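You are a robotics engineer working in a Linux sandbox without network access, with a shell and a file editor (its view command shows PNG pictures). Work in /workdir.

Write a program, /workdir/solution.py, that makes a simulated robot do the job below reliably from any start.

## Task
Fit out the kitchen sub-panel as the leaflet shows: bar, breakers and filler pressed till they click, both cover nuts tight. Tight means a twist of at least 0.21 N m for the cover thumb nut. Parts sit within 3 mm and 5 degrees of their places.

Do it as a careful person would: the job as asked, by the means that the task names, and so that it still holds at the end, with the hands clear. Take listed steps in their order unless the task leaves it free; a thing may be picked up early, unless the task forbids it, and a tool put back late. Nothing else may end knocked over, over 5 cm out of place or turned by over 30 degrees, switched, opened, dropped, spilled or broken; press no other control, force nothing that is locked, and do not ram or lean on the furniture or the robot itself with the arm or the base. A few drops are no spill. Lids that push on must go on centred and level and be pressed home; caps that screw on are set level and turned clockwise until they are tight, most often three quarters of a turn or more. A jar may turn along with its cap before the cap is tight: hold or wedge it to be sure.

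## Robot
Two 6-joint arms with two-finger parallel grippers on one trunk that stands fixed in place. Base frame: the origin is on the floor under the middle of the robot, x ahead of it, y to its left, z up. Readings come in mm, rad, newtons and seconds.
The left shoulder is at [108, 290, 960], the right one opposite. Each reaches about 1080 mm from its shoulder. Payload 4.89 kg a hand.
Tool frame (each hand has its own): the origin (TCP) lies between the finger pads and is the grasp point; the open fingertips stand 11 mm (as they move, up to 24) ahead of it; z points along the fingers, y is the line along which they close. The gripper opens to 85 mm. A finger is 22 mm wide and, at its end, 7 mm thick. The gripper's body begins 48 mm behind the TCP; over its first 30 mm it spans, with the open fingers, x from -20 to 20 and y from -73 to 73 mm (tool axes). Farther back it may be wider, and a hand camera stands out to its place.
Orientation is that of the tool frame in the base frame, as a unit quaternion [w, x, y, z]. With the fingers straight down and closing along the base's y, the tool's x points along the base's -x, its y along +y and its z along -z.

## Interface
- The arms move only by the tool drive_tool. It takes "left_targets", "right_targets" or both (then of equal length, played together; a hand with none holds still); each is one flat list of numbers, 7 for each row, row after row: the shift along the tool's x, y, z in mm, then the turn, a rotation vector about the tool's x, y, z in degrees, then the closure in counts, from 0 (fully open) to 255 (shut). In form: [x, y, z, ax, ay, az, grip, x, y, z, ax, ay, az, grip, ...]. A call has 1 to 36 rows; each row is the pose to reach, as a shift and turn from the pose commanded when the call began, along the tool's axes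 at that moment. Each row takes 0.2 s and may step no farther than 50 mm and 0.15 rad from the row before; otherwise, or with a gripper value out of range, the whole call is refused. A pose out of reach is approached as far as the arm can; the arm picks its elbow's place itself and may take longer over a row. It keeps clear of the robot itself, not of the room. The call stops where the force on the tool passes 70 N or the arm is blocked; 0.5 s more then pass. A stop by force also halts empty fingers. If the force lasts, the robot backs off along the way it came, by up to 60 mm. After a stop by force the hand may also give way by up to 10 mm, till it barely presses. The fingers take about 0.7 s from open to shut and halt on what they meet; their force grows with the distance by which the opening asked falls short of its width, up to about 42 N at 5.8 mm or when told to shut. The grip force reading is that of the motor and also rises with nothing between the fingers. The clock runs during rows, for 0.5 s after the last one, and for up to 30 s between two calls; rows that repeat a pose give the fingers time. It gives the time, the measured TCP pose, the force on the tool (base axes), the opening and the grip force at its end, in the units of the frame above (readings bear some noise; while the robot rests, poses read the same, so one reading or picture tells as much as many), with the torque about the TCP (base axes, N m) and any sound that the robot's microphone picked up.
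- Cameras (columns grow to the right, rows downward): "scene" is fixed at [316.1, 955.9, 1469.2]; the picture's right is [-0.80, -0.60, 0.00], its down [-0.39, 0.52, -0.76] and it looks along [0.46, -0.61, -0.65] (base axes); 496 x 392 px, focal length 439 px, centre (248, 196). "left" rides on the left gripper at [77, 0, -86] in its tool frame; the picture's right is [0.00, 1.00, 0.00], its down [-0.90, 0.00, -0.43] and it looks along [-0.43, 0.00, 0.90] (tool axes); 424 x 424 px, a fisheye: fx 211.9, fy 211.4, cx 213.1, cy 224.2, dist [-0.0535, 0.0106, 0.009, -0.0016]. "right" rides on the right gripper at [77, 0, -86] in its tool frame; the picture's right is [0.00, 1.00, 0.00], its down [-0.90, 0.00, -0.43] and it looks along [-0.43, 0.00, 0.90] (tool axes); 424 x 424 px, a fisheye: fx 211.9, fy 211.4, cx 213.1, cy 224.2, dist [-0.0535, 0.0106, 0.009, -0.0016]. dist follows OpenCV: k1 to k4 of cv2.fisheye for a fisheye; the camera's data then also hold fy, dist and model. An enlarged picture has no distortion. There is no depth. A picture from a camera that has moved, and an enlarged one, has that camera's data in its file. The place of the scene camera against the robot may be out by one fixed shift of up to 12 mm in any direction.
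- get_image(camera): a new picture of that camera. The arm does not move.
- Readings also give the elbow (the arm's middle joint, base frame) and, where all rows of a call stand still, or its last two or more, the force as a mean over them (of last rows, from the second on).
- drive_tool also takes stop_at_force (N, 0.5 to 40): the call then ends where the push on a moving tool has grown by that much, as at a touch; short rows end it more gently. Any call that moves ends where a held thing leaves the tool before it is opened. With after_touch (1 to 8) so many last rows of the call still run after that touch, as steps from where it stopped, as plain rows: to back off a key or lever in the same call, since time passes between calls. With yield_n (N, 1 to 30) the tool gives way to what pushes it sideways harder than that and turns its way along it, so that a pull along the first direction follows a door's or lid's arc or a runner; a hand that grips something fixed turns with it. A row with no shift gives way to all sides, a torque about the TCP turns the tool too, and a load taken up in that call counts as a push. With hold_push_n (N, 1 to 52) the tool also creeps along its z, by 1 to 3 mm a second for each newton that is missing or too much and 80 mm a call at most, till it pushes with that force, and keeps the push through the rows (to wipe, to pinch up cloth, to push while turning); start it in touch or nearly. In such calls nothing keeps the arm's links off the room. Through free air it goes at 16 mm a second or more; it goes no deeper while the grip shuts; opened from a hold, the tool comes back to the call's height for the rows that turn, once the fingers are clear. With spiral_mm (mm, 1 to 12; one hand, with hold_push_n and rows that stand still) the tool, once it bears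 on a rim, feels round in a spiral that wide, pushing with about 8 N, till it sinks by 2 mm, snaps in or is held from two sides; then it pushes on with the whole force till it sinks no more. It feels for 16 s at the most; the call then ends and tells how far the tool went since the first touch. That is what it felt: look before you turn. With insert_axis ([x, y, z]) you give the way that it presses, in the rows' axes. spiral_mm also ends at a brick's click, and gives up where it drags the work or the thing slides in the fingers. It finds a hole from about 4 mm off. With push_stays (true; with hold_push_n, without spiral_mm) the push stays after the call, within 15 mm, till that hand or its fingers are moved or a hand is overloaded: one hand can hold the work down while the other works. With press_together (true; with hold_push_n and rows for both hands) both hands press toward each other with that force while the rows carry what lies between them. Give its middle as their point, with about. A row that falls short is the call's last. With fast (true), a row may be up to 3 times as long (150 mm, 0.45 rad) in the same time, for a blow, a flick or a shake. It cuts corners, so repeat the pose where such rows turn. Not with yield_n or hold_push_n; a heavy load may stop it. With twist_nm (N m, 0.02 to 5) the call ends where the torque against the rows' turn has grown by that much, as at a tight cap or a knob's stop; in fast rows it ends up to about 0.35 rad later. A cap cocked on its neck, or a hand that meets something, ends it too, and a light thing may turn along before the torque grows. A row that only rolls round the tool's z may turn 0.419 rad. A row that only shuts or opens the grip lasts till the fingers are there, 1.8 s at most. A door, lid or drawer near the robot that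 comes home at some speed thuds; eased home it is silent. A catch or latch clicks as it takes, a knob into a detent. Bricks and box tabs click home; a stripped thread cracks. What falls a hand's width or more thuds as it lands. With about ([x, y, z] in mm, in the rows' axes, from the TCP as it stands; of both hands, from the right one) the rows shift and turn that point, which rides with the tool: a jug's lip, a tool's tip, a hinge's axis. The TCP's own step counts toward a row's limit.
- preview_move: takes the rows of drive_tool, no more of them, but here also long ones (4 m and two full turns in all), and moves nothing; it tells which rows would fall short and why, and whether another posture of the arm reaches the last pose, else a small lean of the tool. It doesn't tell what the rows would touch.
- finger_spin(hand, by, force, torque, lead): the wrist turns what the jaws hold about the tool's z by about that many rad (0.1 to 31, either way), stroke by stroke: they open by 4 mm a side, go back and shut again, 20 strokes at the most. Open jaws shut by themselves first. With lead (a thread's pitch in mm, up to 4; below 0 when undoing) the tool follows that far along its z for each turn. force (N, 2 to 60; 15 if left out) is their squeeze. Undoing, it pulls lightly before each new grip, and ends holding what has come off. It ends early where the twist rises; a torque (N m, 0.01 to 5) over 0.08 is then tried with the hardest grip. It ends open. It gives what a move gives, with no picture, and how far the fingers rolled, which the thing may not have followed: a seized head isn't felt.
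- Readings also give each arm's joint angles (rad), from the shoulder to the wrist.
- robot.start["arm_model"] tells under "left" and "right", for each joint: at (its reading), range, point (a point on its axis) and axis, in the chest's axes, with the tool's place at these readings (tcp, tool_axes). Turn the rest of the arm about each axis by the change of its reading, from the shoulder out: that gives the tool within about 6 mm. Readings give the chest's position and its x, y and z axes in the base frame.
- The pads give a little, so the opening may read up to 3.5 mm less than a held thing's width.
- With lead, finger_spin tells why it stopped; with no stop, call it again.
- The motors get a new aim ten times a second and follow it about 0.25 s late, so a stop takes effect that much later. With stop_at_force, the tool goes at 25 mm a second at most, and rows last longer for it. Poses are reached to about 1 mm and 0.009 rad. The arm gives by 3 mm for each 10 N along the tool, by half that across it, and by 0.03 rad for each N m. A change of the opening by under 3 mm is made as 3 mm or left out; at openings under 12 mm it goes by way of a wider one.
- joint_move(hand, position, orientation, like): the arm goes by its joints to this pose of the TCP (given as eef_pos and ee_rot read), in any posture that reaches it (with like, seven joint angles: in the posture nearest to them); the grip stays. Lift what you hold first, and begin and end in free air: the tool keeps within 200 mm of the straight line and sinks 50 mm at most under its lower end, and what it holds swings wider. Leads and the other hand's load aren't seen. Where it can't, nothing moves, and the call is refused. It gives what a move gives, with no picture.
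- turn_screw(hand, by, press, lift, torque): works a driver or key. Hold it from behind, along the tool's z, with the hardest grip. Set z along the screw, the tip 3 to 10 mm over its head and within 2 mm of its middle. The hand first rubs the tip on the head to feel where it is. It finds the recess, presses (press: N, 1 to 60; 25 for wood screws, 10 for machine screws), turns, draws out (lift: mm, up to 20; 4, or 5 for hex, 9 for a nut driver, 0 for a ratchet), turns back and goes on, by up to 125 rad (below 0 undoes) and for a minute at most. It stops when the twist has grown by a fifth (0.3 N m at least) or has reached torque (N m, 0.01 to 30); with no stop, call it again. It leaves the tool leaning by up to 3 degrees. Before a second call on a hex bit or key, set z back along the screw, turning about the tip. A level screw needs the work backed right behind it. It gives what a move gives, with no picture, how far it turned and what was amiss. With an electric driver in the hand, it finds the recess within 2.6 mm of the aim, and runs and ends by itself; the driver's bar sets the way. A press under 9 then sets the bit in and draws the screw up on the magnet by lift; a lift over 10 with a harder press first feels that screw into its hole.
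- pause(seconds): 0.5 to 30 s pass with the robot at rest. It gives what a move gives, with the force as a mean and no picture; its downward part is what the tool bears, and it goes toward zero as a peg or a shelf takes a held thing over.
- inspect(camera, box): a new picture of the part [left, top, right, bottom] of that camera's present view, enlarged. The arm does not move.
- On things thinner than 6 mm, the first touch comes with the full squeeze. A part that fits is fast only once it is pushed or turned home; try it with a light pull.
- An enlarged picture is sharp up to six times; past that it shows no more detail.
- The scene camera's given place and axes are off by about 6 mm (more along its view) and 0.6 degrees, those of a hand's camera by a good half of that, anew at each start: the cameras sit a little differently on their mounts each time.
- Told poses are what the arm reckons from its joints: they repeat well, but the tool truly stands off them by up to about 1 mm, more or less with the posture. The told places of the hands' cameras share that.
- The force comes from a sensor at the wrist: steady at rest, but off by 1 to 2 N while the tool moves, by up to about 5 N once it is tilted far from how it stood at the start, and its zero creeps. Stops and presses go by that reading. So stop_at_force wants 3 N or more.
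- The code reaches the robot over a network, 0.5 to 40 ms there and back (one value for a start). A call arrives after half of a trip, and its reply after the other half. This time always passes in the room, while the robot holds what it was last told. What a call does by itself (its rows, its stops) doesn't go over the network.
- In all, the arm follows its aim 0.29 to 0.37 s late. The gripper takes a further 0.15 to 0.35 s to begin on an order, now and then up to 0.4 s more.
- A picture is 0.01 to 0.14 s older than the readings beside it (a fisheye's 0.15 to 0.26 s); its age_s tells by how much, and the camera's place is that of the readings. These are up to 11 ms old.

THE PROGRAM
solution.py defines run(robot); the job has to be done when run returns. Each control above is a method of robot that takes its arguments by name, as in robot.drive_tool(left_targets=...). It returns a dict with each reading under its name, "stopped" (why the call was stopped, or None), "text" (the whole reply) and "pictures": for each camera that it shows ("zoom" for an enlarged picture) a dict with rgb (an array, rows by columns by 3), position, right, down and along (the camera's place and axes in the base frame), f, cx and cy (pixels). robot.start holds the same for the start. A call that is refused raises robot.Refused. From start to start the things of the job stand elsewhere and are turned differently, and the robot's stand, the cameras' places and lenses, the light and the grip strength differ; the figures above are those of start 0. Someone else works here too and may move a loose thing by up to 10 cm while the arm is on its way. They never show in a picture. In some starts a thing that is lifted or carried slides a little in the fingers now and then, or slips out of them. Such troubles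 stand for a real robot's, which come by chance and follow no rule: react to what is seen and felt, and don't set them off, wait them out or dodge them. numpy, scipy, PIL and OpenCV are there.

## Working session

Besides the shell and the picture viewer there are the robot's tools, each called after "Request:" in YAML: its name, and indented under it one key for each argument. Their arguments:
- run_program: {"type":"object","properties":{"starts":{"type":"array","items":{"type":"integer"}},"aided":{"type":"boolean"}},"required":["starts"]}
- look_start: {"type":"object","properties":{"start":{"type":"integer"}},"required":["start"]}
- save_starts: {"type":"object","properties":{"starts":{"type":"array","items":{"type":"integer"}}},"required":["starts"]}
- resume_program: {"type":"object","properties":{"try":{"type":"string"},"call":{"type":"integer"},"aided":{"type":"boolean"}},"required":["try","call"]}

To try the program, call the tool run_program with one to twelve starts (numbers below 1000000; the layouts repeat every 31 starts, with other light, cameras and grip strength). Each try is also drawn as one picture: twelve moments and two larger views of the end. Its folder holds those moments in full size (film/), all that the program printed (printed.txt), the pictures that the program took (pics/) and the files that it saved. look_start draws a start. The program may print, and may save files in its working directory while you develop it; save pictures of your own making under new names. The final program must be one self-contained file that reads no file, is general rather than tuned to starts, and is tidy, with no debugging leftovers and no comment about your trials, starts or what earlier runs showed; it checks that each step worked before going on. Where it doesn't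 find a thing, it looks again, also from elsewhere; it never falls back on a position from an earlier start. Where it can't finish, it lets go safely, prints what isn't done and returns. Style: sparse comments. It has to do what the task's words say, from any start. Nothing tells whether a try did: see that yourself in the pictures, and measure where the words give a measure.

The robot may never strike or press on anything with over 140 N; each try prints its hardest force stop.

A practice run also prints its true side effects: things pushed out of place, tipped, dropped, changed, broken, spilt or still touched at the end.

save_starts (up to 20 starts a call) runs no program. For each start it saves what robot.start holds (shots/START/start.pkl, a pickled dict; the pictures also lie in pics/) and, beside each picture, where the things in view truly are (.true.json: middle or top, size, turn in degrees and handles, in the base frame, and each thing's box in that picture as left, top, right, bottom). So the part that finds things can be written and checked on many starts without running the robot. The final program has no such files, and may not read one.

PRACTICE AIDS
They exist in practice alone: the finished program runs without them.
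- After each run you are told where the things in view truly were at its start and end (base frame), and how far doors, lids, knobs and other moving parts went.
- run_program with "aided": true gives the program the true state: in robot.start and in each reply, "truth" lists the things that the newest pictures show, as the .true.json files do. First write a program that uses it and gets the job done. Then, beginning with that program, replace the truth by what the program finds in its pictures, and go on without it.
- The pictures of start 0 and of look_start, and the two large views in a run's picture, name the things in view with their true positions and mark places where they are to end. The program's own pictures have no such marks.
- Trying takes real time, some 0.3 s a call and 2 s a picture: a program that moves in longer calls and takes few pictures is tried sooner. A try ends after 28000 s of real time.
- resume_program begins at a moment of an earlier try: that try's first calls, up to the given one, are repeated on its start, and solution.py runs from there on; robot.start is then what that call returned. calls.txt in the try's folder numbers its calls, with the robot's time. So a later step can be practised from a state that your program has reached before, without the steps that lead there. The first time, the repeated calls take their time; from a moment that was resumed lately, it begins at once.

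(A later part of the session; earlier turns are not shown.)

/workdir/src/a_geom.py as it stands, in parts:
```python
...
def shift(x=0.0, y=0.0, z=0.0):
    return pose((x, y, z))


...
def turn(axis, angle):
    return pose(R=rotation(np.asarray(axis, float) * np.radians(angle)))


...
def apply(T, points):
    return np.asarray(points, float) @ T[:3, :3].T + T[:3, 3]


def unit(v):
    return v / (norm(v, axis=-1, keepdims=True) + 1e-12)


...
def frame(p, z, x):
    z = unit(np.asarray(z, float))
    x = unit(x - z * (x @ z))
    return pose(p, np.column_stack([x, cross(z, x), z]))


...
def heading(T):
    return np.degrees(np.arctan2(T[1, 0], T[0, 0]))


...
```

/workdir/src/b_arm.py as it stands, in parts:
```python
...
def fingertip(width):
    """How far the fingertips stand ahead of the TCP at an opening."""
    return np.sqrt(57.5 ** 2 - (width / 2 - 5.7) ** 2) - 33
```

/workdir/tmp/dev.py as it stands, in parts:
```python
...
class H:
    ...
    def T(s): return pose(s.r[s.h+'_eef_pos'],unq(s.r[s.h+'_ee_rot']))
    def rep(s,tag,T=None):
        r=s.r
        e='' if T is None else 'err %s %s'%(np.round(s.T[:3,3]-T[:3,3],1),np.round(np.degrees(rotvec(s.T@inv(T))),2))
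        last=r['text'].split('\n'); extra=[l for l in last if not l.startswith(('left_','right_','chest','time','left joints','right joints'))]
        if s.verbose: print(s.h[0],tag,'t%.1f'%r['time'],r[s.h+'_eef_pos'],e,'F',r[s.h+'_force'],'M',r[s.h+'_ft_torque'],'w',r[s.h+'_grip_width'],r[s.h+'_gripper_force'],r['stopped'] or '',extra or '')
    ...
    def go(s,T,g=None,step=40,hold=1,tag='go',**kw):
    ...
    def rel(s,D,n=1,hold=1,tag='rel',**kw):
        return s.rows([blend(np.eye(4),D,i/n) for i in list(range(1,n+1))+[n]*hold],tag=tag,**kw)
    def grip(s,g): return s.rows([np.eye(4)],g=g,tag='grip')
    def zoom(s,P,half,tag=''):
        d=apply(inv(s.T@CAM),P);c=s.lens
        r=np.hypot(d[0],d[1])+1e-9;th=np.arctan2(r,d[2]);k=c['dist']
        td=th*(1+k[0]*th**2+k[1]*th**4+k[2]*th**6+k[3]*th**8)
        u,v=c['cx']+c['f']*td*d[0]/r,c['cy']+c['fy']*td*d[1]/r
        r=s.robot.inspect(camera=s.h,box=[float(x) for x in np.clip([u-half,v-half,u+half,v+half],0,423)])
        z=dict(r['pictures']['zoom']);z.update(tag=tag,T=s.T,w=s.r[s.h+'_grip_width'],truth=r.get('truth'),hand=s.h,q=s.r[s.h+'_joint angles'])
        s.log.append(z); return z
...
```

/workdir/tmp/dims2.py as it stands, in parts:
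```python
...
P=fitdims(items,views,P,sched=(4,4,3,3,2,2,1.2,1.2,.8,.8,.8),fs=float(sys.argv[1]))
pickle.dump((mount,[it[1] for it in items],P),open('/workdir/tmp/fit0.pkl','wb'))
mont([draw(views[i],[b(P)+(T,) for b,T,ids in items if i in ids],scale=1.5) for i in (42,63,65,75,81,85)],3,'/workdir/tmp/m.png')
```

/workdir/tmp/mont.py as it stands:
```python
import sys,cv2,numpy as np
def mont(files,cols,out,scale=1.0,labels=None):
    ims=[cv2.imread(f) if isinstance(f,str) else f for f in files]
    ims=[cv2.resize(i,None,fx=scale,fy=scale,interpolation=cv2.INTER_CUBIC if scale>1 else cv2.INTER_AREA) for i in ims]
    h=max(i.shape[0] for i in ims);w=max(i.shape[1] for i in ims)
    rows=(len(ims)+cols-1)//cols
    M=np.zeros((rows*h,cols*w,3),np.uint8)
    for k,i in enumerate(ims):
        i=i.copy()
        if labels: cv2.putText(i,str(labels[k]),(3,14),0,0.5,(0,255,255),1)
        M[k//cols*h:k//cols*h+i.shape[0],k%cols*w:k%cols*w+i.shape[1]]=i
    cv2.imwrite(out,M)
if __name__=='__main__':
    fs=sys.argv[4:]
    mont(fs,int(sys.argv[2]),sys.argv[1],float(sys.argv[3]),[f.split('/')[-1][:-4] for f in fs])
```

```bash
cd /workdir; d=runs/009_start0; grep -n "down\|touch\|push\|rel\|grip\|fine" $d/printed.txt | head -56 | cut -c1-210 | sed 's/ M \[[^]]*\]//'; python3 - <<'E'
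import sys;sys.path.insert(0,'/workdir/tmp')
from dev import *
from mont import mont
V=pickle.load(open('/workdir/runs/009_start0/views.pkl','rb'))
g=lambda i:np.ascontiguousarray((255*(V[i]['rgb']/255.)**.75).astype(np.uint8)[:,:,::-1])
ids=[0,1,2,6,8,9,10,11,12,13,15,17]
mont([g(i) for i in ids],4,'/workdir/tmp/m.png',1.0,ids)
E
```

```text
2:l fine t6.8 [805.5, 5.7, 850.9] err [ 0.5  0.4 -0.4] [-0.08 -0.24  0.36] F [-0.7, 0.8, 0.7] w 60.5 0.1  
3:l fine t8.0 [805.4, 5.7, 851.0] err [ 0.4  0.4 -0.3] [-0.08 -0.24 -0.13] F [-0.6, 1.0, 0.5] w 60.5 0.1  
5:l grip t11.3 [804.2, 4.9, 822.1]  F [-1.2, -0.8, 1.2] w 43.9 41.7  
8:l fine t17.0 [826.4, 461.7, 906.2] err [0.2 0.1 0.2] [-0.16 -0.32 -0.22] F [-1.1, 0.4, -1.2] w 43.9 42.0  
9:l fine t18.2 [826.2, 461.6, 905.8] err [ 0.   0.  -0.2] [-0.08  0.41  0.35] F [-1.0, 1.1, -1.6] w 43.9 41.5  
10:l down t21.2 [825.8, 461.9, 849.0] err [-0.4  0.3 -0. ] [-0.16 -0.16 -0.22] F [-0.8, 0.7, -1.8] w 43.9 41.6  
11:l touch t23.5 [824.9, 461.9, 835.4]  F [-1.0, 0.5, 0.1] w 43.9 41.8 stopped in row 9 (left hand): the force on the tool changed by as much as was asked; the commanded pose now lies on 
12:l push t24.7 [825.1, 461.9, 835.4]  F [-2.1, 0.7, 0.0] w 43.9 41.4  
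13:l push t25.9 [825.2, 461.6, 835.3]  F [-3.4, 1.7, 2.2] w 43.9 41.4  
14:l push t27.0 [825.1, 461.7, 835.3]  F [-2.5, 0.7, 4.1] w 43.9 41.0  
15:l push t28.2 [825.4, 462.0, 835.2]  F [-4.7, -0.3, 6.1] w 43.9 41.7  
16:l push t29.4 [825.4, 461.6, 835.2]  F [-5.2, 1.1, 7.6] w 43.9 42.1  
17:l push t30.6 [825.2, 461.8, 835.2]  F [-4.1, 0.5, 9.4] w 43.9 41.5  
18:l push t31.7 [825.2, 461.8, 835.2]  F [-4.1, 0.4, 11.0] w 43.9 41.7  
19:l push t32.9 [825.2, 461.8, 835.1]  F [-4.4, 0.1, 13.1] w 43.9 41.8  
20:l push t34.1 [825.3, 461.8, 835.1]  F [-5.0, 0.2, 15.1] w 43.9 41.4  
21:l push t35.2 [825.3, 461.8, 835.1]  F [-5.5, 0.1, 16.7] w 43.9 41.1  
22:l push t36.4 [825.3, 461.9, 835.0]  F [-5.8, 0.0, 18.7] w 43.9 41.3  
23:l push t37.6 [825.3, 461.9, 835.0]  F [-6.6, 0.0, 20.5] w 43.9 42.0  
24:l push t38.8 [825.4, 461.9, 835.0]  F [-6.9, -0.2, 22.4] w 43.9 41.4  
25:l push t39.9 [825.0, 461.6, 834.1]  F [-9.4, -1.3, 23.4] w 43.9 41.5  ['heard: snap']
26:l rel t41.1 [825.0, 461.6, 834.1]  F [-3.6, -0.8, -3.2] w 43.9 41.3  
27:l grip t42.3 [825.8, 462.5, 835.4]  F [-0.7, 0.9, 0.0] w 56.4 0.0  
28:l rel t43.9 [825.6, 461.8, 925.9]  F [-0.2, 0.5, 0.5] w 56.4 0.0  
31:l fine t47.8 [805.9, 160.9, 850.4] err [ 0.1  0.7 -0.9] [-0.08  0.08 -0.09] F [-1.1, 1.0, 0.3] w 60.5 0.0  
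32:l fine t49.0 [805.1, 160.2, 851.7] err [-0.7  0.   0.4] [-0.08  0.08 -0.09] F [-1.0, 0.9, -0.8] w 60.5 0.1  
34:l grip t52.5 [806.2, 160.2, 821.4]  F [-2.5, 0.3, 1.2] w 43.9 41.6  
37:l fine t57.2 [825.9, 423.5, 905.6] err [ 0.   0.  -0.4] [-0.16  0.    0.11] F [-0.3, 1.4, -0.3] w 43.9 41.2  
38:l fine t58.4 [825.9, 423.4, 906.5] err [ 0.  -0.1  0.5] [-0.16  0.    0.11] F [-0.5, 1.1, -0.2] w 43.9 40.9  
39:l down t61.5 [825.9, 423.7, 848.6] err [ 0.   0.2 -0.4] [ 0.65 -0.   -0.38] F [-0.8, 0.6, -0.4] w 43.9 41.4  
40:l touch t63.8 [825.1, 423.2, 835.0]  F [-2.0, 0.3, 0.5] w 43.9 42.1 stopped in row 9 (left hand): the force on the tool changed by as much as was asked; the commanded pose now lies on 
41:l push t65.0 [825.5, 423.4, 834.9]  F [-4.1, -0.2, 1.9] w 43.9 41.5  
42:l push t66.2 [825.5, 423.4, 834.9]  F [-4.8, -0.7, 3.9] w 43.9 41.6  
43:l push t67.3 [825.3, 423.3, 834.9]  F [-3.1, 0.2, 6.2] w 43.9 41.1  
44:l push t68.5 [825.5, 423.4, 834.8]  F [-5.4, -0.4, 7.6] w 43.9 41.3  
45:l push t69.7 [825.6, 423.4, 834.8]  F [-5.6, -0.4, 8.0] w 43.9 41.6  
46:l push t70.8 [825.6, 423.4, 834.8]  F [-6.3, -0.5, 10.1] w 43.9 41.4  
47:l push t72.0 [825.4, 423.3, 834.7]  F [-4.8, 0.8, 11.5] w 43.9 41.3  
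48:l push t73.2 [825.6, 423.4, 834.7]  F [-7.2, -0.2, 13.9] w 43.9 41.4  
49:l push t74.4 [825.2, 423.6, 833.8]  F [-7.7, -0.3, 16.4] w 43.9 41.4  ['heard: snap']
50:l push t75.5 [825.2, 423.6, 833.8]  F [-7.7, 0.0, 16.4] w 43.9 41.0  
51:l push t76.7 [825.2, 423.6, 833.8]  F [-8.2, -0.2, 18.5] w 43.9 41.9  
52:l push t77.9 [825.2, 423.6, 833.8]  F [-8.8, -0.3, 20.5] w 43.9 41.7  
53:l push t79.1 [825.2, 423.6, 833.8]  F [-9.3, -0.4, 22.2] w 43.9 41.3  
54:l push t80.2 [825.3, 423.6, 833.8]  F [-9.9, -0.3, 24.1] w 43.9 41.4  
55:l rel t81.4 [825.2, 423.6, 833.8]  F [-3.4, -0.2, -0.6] w 43.9 41.3  
56:l grip t82.6 [825.5, 424.3, 834.8]  F [-1.0, 1.3, 1.1] w 56.0 0.1  
57:l rel t84.2 [825.5, 423.2, 924.8]  F [-1.1, 0.4, 0.9] w 56.0 0.1  
61:l grip t90.5 [694.3, 520.8, 791.4]  F [-0.3, 1.0, 1.1] w 16.0 41.8  
68:l grip t111.2 [694.1, 521.2, 792.8]  F [-1.3, 1.3, 0.9] w 29.6 0.0  
73:l grip t121.3 [905.3, 5.6, 782.7]  F [-1.1, -0.3, 0.6] w 26.0 41.8  
```

View /workdir/tmp/m.png

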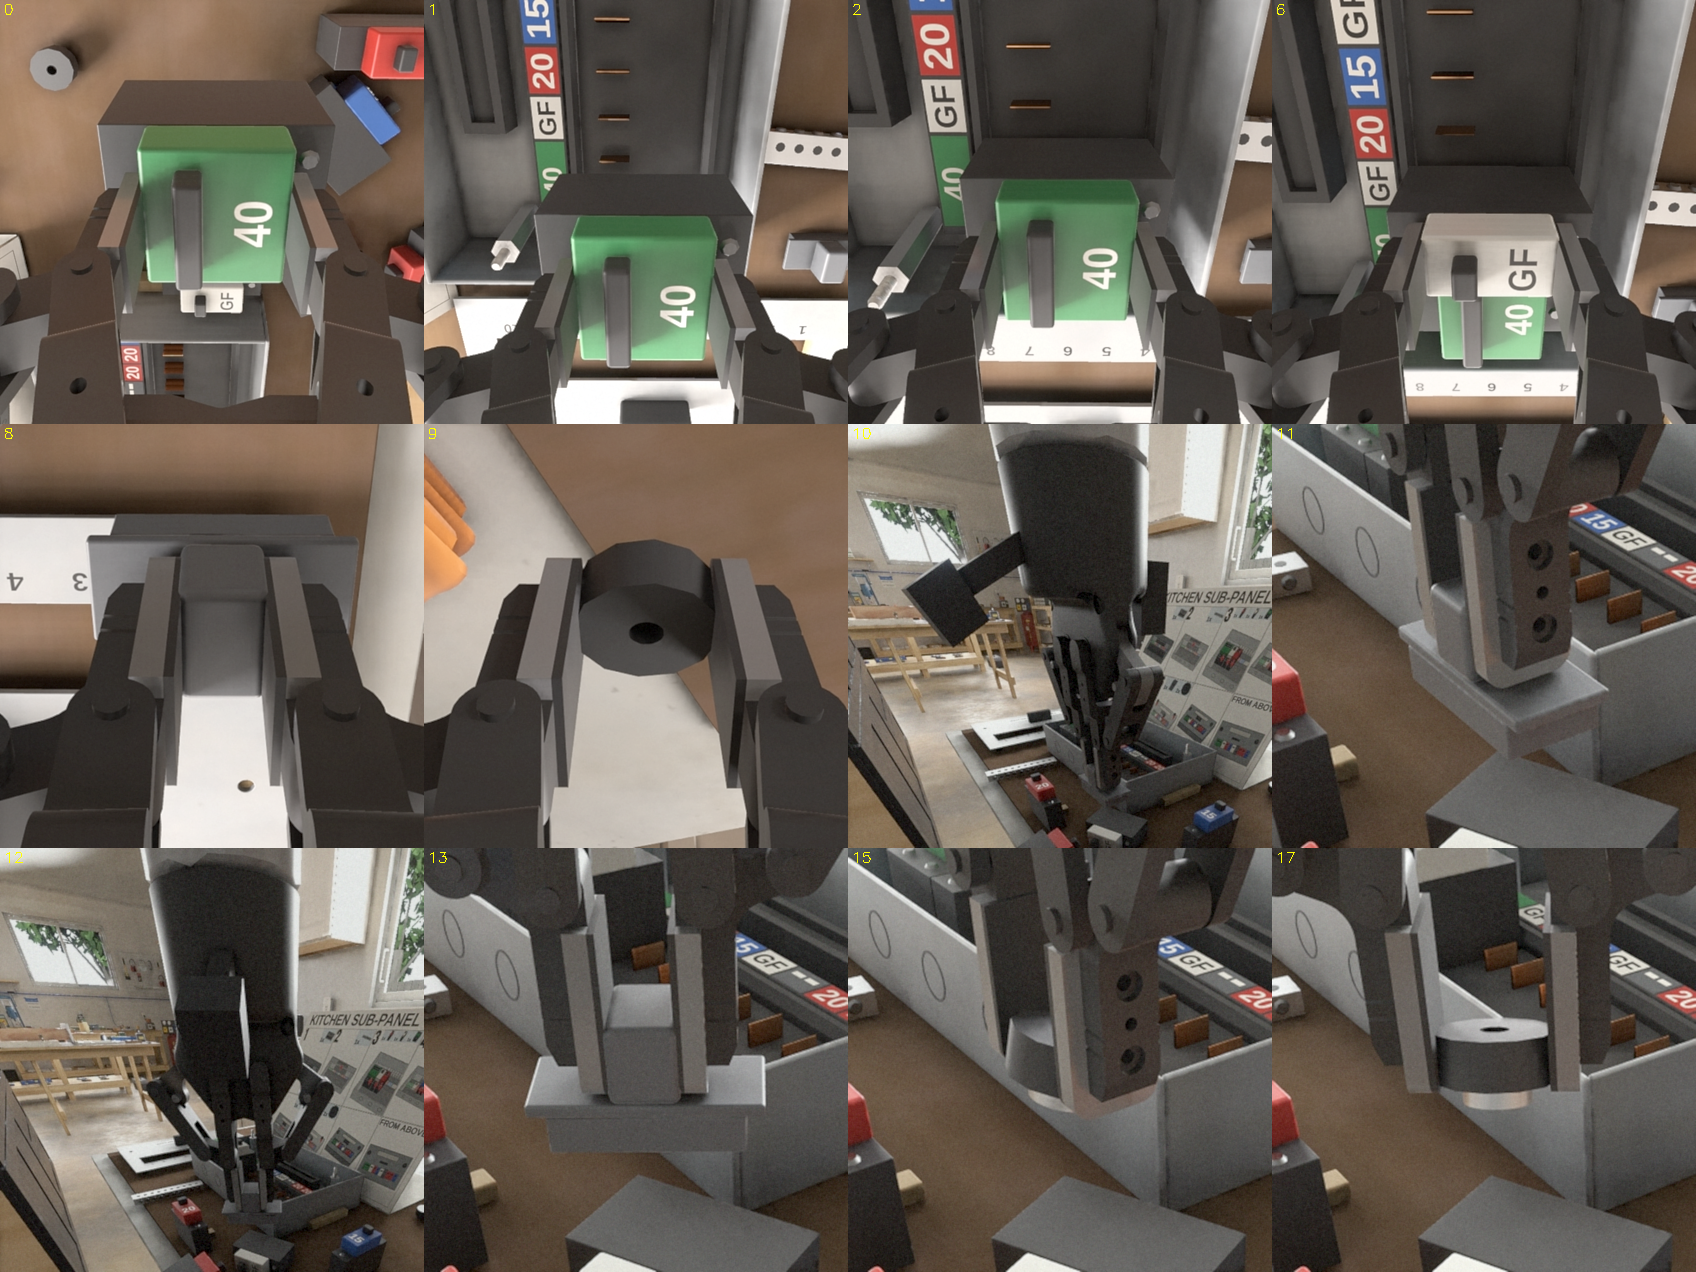

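```bash
cd /workdir; grep touch runs/009_start0/printed.txt | head -1 | cut -c100-; cat > solution.py <<'E'
import sys; sys.path.insert(0,'/workdir/tmp')
from dev import *
def run(robot):
    L=H(robot,'left'); R=H(robot,'right',L.sh)
    mount,Ts,P=pickle.load(open('/workdir/tmp/fit0.pkl','rb'))
    def flat(T,z): return shift(T[0,3],T[1,3],z)@turn(EZ,heading(T))
    B=flat(Ts[0]@shift(.93),752.9)
    def cnt(w): return int(np.clip((85.2-w)*3,0,255))
    def fine(T): L.go(T,hold=2,tag='fine')
    up=lambda h,T: shift(0,0,h)@T
    X=Ts[6]; print(X.round(2))
    G=frame([-4+fingertip(20),0,10],-EX,EY)
    if (X@G)[0,0]>0: G=G@turn(EZ,180)
    L.go(up(120,X@G),g=cnt(34));L.go(X@G,step=15);L.grip(255);L.go(up(130,X@G));L.zoom(apply(L.T,[0,0,20]),120,'bar')
    d=unit(np.array([.65,.76,0]))
    TL=frame([720,180,905],-EZ,d)
    L.go(TL);L.go(TL);Xh=L.T@inv(G);c=apply(Xh,[0,0,10])
    TR=frame(c-d*(45+fingertip(20)),d,EZ)
    R.go(TR@shift(0,0,-60),g=cnt(40));R.zoom(c,90,'r');R.go(TR,step=15);R.grip(255);L.rep('both');L.grip(cnt(36));L.go(up(70,TL))
    g=inv(R.T)@Xh
    TR2=max([TR@turn(EZ,a) for a in (90,-90)],key=lambda T:(T@g)[2,2])
    R.go(TR2);Xh=R.T@g;L.zoom(c,70,'upright');R.zoom(c,70,'r')
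    G=frame([0,0,9+fingertip(12)],-EZ,EY)
    if (Xh@G)[:3,0]@d<0: G=G@turn(EZ,180)
    L.go(Xh@G,g=cnt(30),step=15);L.grip(255);R.rep('both');R.grip(cnt(40));R.go(TR2@shift(0,0,-100));L.zoom(apply(L.T,[0,0,20]),120,'bar')
    S=B@shift(58,0,0)
    L.go(up(90,shift(-20)@S@G));fine(up(45,S@G));L.zoom(apply(S,[0,0,30]),120,'over');L.go(up(10,S@G),stop_at_force=5,tag='touch')
    L.rel(shift(),hold=10,hold_push_n=35,tag='push');L.zoom(apply(S,[0,0,30]),120,'in')
    L.rel(shift(0,0,-10),hold=2);L.grip(cnt(22));L.rel(shift(0,0,-90),n=4)
    print([t for t in L.zoom(apply(S,[0,0,30]),100,'in')['truth'] if 'bar' in t['name']])
    X=flat(Ts[1],765.2);G=shift(19.3,0,5+fingertip(13))@turn(EZ,90)@DOWN
    L.go(up(150,X@G),g=cnt(35));fine(up(40,X@G));L.go(X@G,step=10);L.grip(255);G=inv(X)@L.T;L.go(up(140,X@G),step=20);L.zoom(apply(L.T,[0,0,30]),150,'cover')
    L.go(up(140,B@G),step=20);fine(up(85,B@G));L.zoom(apply(L.T,[0,0,30]),150,'cover');L.go(up(50,B@G),stop_at_force=5,tag='touch');L.zoom(apply(L.T,[0,0,30]),150,'cover')
    L.grip(cnt(30));L.rel(shift(0,0,-90),n=4)
    print([t for t in L.zoom(apply(B,[0,0,60]),120,'on')['truth'] if 'cover' in t['name']])
    X=shift(910.1,4.3,753.2)@turn(EZ,-25);G=shift(0,0,11)@turn(EY,-15)@shift(0,0,fingertip(27)-29)@shift(0,0,24)@DOWN
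    L.go(shift(-20,0,150)@X@G,g=cnt(45));L.go(X@G@shift(0,0,-30));L.go(X@G,step=10); L.grip(255);L.go(X@G@shift(0,0,-130))
    X=shift(800,160,753.2)@turn(EZ,-25)@shift(40,40)
    X=shift(880,130,753.2)@turn(EZ,-25)
    L.go(X@G@shift(0,0,-130));L.go(up(20,X@G));L.go(up(-3,X@G),stop_at_force=4);L.grip(cnt(40));L.go(X@G@shift(0,0,-60))
    G=shift(0,0,5+fingertip(27))@DOWN
    L.go(up(40,X@G));L.go(X@G,step=10);L.grip(255);L.go(up(110,X@G));L.zoom(apply(L.T,[0,0,20]),50,'nut')
    S=B@shift(45,-132,0)
    L.go(up(100,S@G));fine(up(82,S@G));L.zoom(apply(L.T,[0,0,20]),50,'nut');L.go(up(55,S@G),stop_at_force=4,tag='touch');L.zoom(apply(L.T,[0,0,20]),50,'nut')
    L.rel(shift(),hold=6,hold_push_n=8,spiral_mm=3,tag='spiral')
    for k in range(4):
        L.sh['r']=robot.finger_spin(hand='left',by=25,force=25,torque=0.3,lead=1.0);L.rep('spin')
        print([t for t in L.zoom(apply(L.T,[0,0,20]),50,'nut')['truth'] if 'nut' in t['name']])
    pickle.dump(L.log+R.log,open('views.pkl','wb'))
E
```

```text
in row 9 (left hand): the force on the tool changed by as much as was asked; the commanded pose now lies on the row's line, as far along as the tool got ["stopped in row 9 (left hand): the force on the tool changed by as much as was asked; the commanded pose now lies on the row's line, as far along as the tool got"]
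```

Request:
run_program:
  starts: [0]
  aided: true

```text
start 0: the program ran to its end; ended at 309 s after 75 calls; force stops 0; side effects: none; picture: runs/010_start0/film.png
truly, at the start (base frame, mm): sub-panel box middle [857.0, 359.0, 791.0], turned -90.0 degrees; sub-panel cover middle [812.0, 653.0, 780.0], turned 0.0 degrees; forty amp breaker middle [804.0, 5.0, 788.0], turned -90.0 degrees; ground fault breaker middle [713.0, 171.0, 766.0], turned 26.0 degrees; twenty amp breaker middle [661.0, 272.0, 788.0], turned 0.0 degrees; fifteen amp breaker middle [805.0, 80.0, 788.0], turned -90.0 degrees; ground fault breaker middle [805.0, 160.0, 788.0], turned -90.0 degrees; twenty amp breaker middle [629.0, 178.0, 766.0], turned 180.0 degrees; twenty amp breaker middle [699.0, -17.0, 788.0], turned -90.0 degrees; fifteen amp breaker middle [713.0, 44.0, 766.0], turned 46.0 degrees; neutral bar middle [684.0, 448.0, 760.0], turned -5.0 degrees; cover thumb nut middle [1009.0, 110.0, 762.0], turned 177.0 degrees; filler plate middle [693.0, 521.0, 769.0], turned -90.0 degrees; cover thumb nut middle [909.0, 4.0, 762.0], turned -90.0 degrees; folded orange t-shirt middle [804.0, -231.0, 774.0], turned -89.0 degrees; folded orange t-shirt middle [813.0, -229.0, 754.0], turned -91.0 degrees
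truly, at the end (base frame, mm): sub-panel box middle [855.0, 361.0, 791.0], turned -91.0 degrees; sub-panel cover middle [856.0, 362.0, 826.0], turned -91.0 degrees; forty amp breaker middle [804.0, 5.0, 788.0], turned -90.0 degrees; ground fault breaker middle [713.0, 170.0, 766.0], turned 4.0 degrees; twenty amp breaker middle [661.0, 272.0, 788.0], turned 0.0 degrees; fifteen amp breaker middle [805.0, 80.0, 788.0], turned -90.0 degrees; ground fault breaker middle [805.0, 160.0, 788.0], turned -90.0 degrees; twenty amp breaker middle [628.0, 178.0, 766.0], turned 180.0 degrees; twenty amp breaker middle [699.0, -18.0, 788.0], turned -92.0 degrees; fifteen amp breaker middle [716.0, 30.0, 766.0], turned 39.0 degrees; neutral bar middle [714.0, 160.0, 785.0], turned -83.0 degrees; filler plate middle [693.0, 521.0, 769.0], turned -90.0 degrees; cover thumb nut middle [897.0, 228.0, 823.0], turned -83.0 degrees; panel layout board middle [900.0, 359.0, 755.0], turned -90.0 degrees; sub-panel leaflet middle [1063.0, 358.0, 887.0], turned -90.0 degrees; folded orange t-shirt middle [814.0, -233.0, 774.0], turned -91.0 degrees
ded pose now lies on the row's line, as far along as the tool got"]
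l spiral t127.0 [898.0, 227.9, 849.0]  F [1.8, -2.2, 1.9] M [-0.11, -0.12, 0.0] w 26.0 41.3  ['the left tool went since the first touch: [-3.9, 0.4, -0.3]', 'hardest press of base, trunk or arm so far: 32 N', 'stops so far: 1']
l spin t195.1 [896.7, 228.7, 846.2]  F [-0.4, 0.9, 0.7] M [-0.12, -0.08, 0.02] w 38.7 0.1  ['hardest press of base, trunk or arm so far: 32 N', 'stops so far: 1', 'fingers rolled: 18.326', 'strokes: 7']
[{'name': 'cover thumb nut', 'centre': [1009.0, 110.0, 762.0], 'size': [28.0, 28.0, 16.0], 'yaw': 177.0, 'tilt': 0, 'foot_top_z': [754.0, 770.0]}, {'name': 'cover thumb nut', 'centre': [897.0, 228.0, 826.0], 'size': [28.0, 28.0, 16.0], 'yaw': -39.0, 'tilt': 0, 'foot_top_z': [818.0, 834.0]}]
l spin t261.5 [897.7, 228.1, 844.1]  F [-1.1, 0.2, 0.9] M [-0.04, -0.17, 0.01] w 38.7 0.0  ['hardest press of base, trunk or arm so far: 32 N', 'stops so far: 1', 'fingers rolled: 15.708', 'strokes: 6']
[{'name': 'cover thumb nut', 'centre': [1009.0, 110.0, 762.0], 'size': [28.0, 28.0, 16.0], 'yaw': 177.0, 'tilt': 0, 'foot_top_z': [754.0, 770.0]}, {'name': 'cover thumb nut', 'centre': [897.0, 228.0, 824.0], 'size': [28.0, 28.0, 16.0], 'yaw': 142.0, 'tilt': 0, 'foot_top_z': [816.0, 832.0]}]
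l spin t296.2 [896.9, 228.1, 843.2]  F [-0.7, 0.9, 0.5] M [-0.11, -0.11, 0.04] w 38.7 0.2 the twist at the wrist rose to the torque asked for ['hardest press of base, trunk or arm so far: 32 N', 'stops so far: 1', 'fingers rolled: 3.578', 'strokes: 4', 'stopped: the twist at the wrist rose to the torque asked for']
[{'name': 'cover thumb nut', 'centre': [1009.0, 110.0, 762.0], 'size': [28.0, 28.0, 16.0], 'yaw': 177.0, 'tilt': 0, 'foot_top_z': [754.0, 770.0]}, {'name': 'cover thumb nut', 'centre': [897.0, 228.0, 823.0], 'size': [28.0, 28.0, 16.0], 'yaw': -82.0, 'tilt': 0, 'foot_top_z': [815.0, 831.0]}]
l spin t308.9 [897.0, 228.2, 843.3]  F [0.3, 0.7, 0.6] M [-0.09, 0.04, 0.03] w 38.7 0.0 the twist at the wrist rose to the torque asked for ['hardest press of base, trunk or arm so far: 32 N', 'stops so far: 1', 'fingers rolled: 0.0', 'strokes: 2', 'stopped: the twist at the wrist rose to the torque asked for']
[{'name': 'cover thumb nut', 'centre': [1009.0, 110.0, 762.0], 'size': [28.0, 28.0, 16.0], 'yaw': 177.0, 'tilt': 0, 'foot_top_z': [754.0, 770.0]}, {'name': 'cover thumb nut', 'centre': [897.0, 228.0, 823.0], 'size': [28.0, 28.0, 16.0], 'yaw': -83.0, 'tilt': 0, 'foot_top_z': [815.0, 831.0]}]
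```

```bash
cd /workdir; d=runs/010_start0; grep "^[lr] \|UNRE\|bar" $d/printed.txt | head -60 | sed 's/ M \[[^]]*\]//; s/: the force on the tool changed.*//; s/hardest.*//' | tr -s ' ' | cut -c1-190 | sed -n '1,26p;36,42p;52,60p' ; python3 tmp/mont.py tmp/m.png 4 1 $(ls $d/pics/*zoom.png | head -12)
```

```text
l go t2.0 [685.1, 448.3, 899.8] err [-0.1 -0.1 0.1] [-0.15 -0.04 0.19] F [-0.4, 0.2, 0.4] w 34.5 0.0 
l go t4.6 [685.3, 449.3, 779.0] err [ 0.1 0.9 -0.7] [-0.14 0.07 -0.26] F [-1.0, 0.9, 1.1] w 34.5 0.1 
l grip t5.8 [685.3, 449.3, 779.1] F [-0.9, 0.6, 1.3] w 20.0 42.2 
l go t7.3 [684.7, 448.1, 910.0] err [-0.5 -0.3 0.3] [0.43 0.05 0.19] F [-0.4, 0.2, -0.5] w 20.0 41.7 
l go t11.7 [719.4, 179.4, 905.7] err [-0.6 -0.6 0.7] [-0.26 0.01 -0.02] F [-0.4, 1.8, 0.3] w 20.0 41.9 
l go t12.7 [720.2, 180.3, 905.0] err [0.2 0.3 0. ] [-0.26 0.01 0.08] F [-0.6, 1.2, 0.2] w 20.0 41.9 
UNREACHABLE [636.13101105 81.91636805 884.66121142]
UNREACHABLE [675.1290612 127.51408822 884.66121142]
r grip t14.5 [559.9, -21.1, 1036.7] F [-0.2, 0.0, 0.3] w 0.0 33.8 
l both t14.5 [720.2, 180.3, 905.0] F [-0.7, 1.1, -0.1] w 20.0 41.8 
l grip t15.7 [720.3, 180.5, 905.1] F [0.0, 0.6, 0.6] w 36.0 0.1 
l go t16.8 [719.3, 179.7, 975.0] err [-0.7 -0.3 0. ] [-0.1 -0.05 0.08] F [-1.2, 0.2, 1.0] w 36.0 0.0 
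r go t20.4 [670.1, 124.4, 890.9] err [-5. -3.1 6.2] [-2.22 1.25 -0.64] F [-1.0, -2.2, -2.7] w 0.0 33.3 stopped in row 15 (right hand): the arm was blocked (forearm on something outside); the
l go t28.6 [849.1, 158.1, 1075.4] err [ 1.1 -0.7 -0. ] [-0.23 -0.22 -0.35] F [-0.6, -1.5, -0.3] w 30.0 0.1 ['the right forearm leant on something, up to 23 N', '
l go t31.4 [881.7, 153.5, 1101.2] err [-0.4 0.3 -0.9] [0.21 0.25 0.29] F [-1.0, -1.4, -0.7] w 30.0 0.0 ['the right forearm leant on something, up to 21 N', '
l grip t32.5 [881.9, 153.2, 1101.2] F [-0.3, -1.3, -0.7] w 0.0 32.6 ['the right forearm leant on something, up to 21 N', '
r both t32.5 [670.1, 124.4, 890.7] F [-1.2, -2.2, -2.9] w 0.0 33.7 ['the right forearm leant on something, up to 21 N', '
r grip t33.9 [669.8, 124.6, 890.8] F [-0.9, -2.4, -2.7] w 40.0 0.0 ['the right forearm leant on something, up to 29 N', '
r go t35.3 [611.9, 51.6, 884.3] err [ 1.8 0.1 -0.4] [ 0.08 0.23 -0.1 ] F [-1.0, -2.0, -2.9] w 40.0 0.1 ['the right forearm leant on something, up to 29 N', '
l go t42.7 [893.9, 332.9, 906.1] err [-0.4 0. 1. ] [-0.15 -0.09 0.32] F [-0.5, -0.1, 0.9] w 0.0 32.6 ['
l go t45.3 [895.9, 359.9, 876.6] err [-0.2 0.6 0.2] [-0.24 0.08 -0.06] F [-0.5, 0.9, 0.1] w 0.0 33.2 ['
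l fine t46.6 [915.7, 359.3, 830.9] err [-0.4 -0. -0.5] [ 0.49 -0. -0.06] F [-1.1, 0.4, -0.1] w 0.0 33.0 ['
l touch t48.7 [915.8, 359.5, 803.3] err [-0.3 0.2 6.9] [-0.24 0.08 -0.06] F [-0.6, -0.1, -0.8] w 0.0 32.7 stopped in row 2 (left hand)
l push t51.4 [915.7, 359.0, 799.9] F [-10.4, 4.1, 35.5] w 0.0 33.0 ['
l rel t52.6 [915.8, 359.1, 799.8] F [-5.8, 0.7, 18.6] w 0.0 31.4 ['
l grip t55.2 [915.5, 359.0, 799.5] F [-0.6, 0.7, -0.2] w 19.2 0.0 ['
l fine t77.8 [876.5, 360.0, 867.2] err [-0.4 -0.1 -0.1] [ 0.15 0.13 -0.37] F [-1.9, 0.5, -4.1] w 14.0 41.3 ['
l touch t79.9 [876.9, 360.3, 840.5] err [0. 0.2 8.2] [-0.18 -0.03 0.12] F [-0.3, 1.1, -2.8] w 14.0 42.1 stopped in row 2 (left hand)
l grip t81.1 [876.9, 360.3, 840.6] F [-0.3, 1.4, 1.0] w 30.4 0.0 ['
l rel t82.6 [876.7, 360.2, 930.3] F [-1.1, 0.0, 0.1] w 30.4 0.0 ['
l go t86.8 [885.8, 6.4, 932.3] err [ 0.1 0. -0.2] [0.2 0.37 0.21] F [0.6, 0.9, 1.0] w 45.6 0.0 ['
l go t88.4 [899.5, 9.8, 811.6] err [0.9 0.1 0.1] [-0.29 -0.02 -0.33] F [-1.1, 0.0, 1.0] w 45.6 0.0 ['
l go t89.8 [905.6, 6.2, 782.4] err [-0.1 -0.2 -0.1] [ 0. -0.53 0.21] F [0.2, 0.9, 0.8] w 45.6 0.0 ['
l grip t104.2 [879.9, 129.8, 782.5] F [-1.0, 0.9, 1.2] w 26.0 42.1 ['
l go t105.5 [880.1, 130.0, 893.1] err [0.1 0. 0.9] [-0.09 0.14 0.29] F [-1.0, 1.3, -0.4] w 26.0 41.6 ['
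l go t107.1 [902.1, 227.9, 881.2] err [ 0. 0.5 -0.7] [-0.34 -0.23 -0.26] F [-0.8, -0.1, 0.1] w 26.0 41.8 ['
l fine t108.3 [902.5, 227.5, 863.7] err [ 0.4 0.1 -0.2] [ 0.11 -0. 0.2 ] F [-1.0, 1.1, 0.8] w 26.0 42.2 ['
l touch t109.8 [901.8, 227.3, 849.4] err [-0.3 -0.1 12.5] [0.12 0.11 0.2 ] F [-0.4, 1.0, 1.6] w 26.0 42.1 stopped in row 1 (left hand)
l spiral t127.0 [898.0, 227.9, 849.0] F [1.8, -2.2, 1.9] w 26.0 41.3 ['the left tool went since the first touch: [-3.9, 0.4, -0.3]', '
l spin t195.1 [896.7, 228.7, 846.2] F [-0.4, 0.9, 0.7] w 38.7 0.1 ['
l spin t261.5 [897.7, 228.1, 844.1] F [-1.1, 0.2, 0.9] w 38.7 0.0 ['
l spin t296.2 [896.9, 228.1, 843.2] F [-0.7, 0.9, 0.5] w 38.7 0.2 the twist at the wrist rose to the torque asked for ['
```

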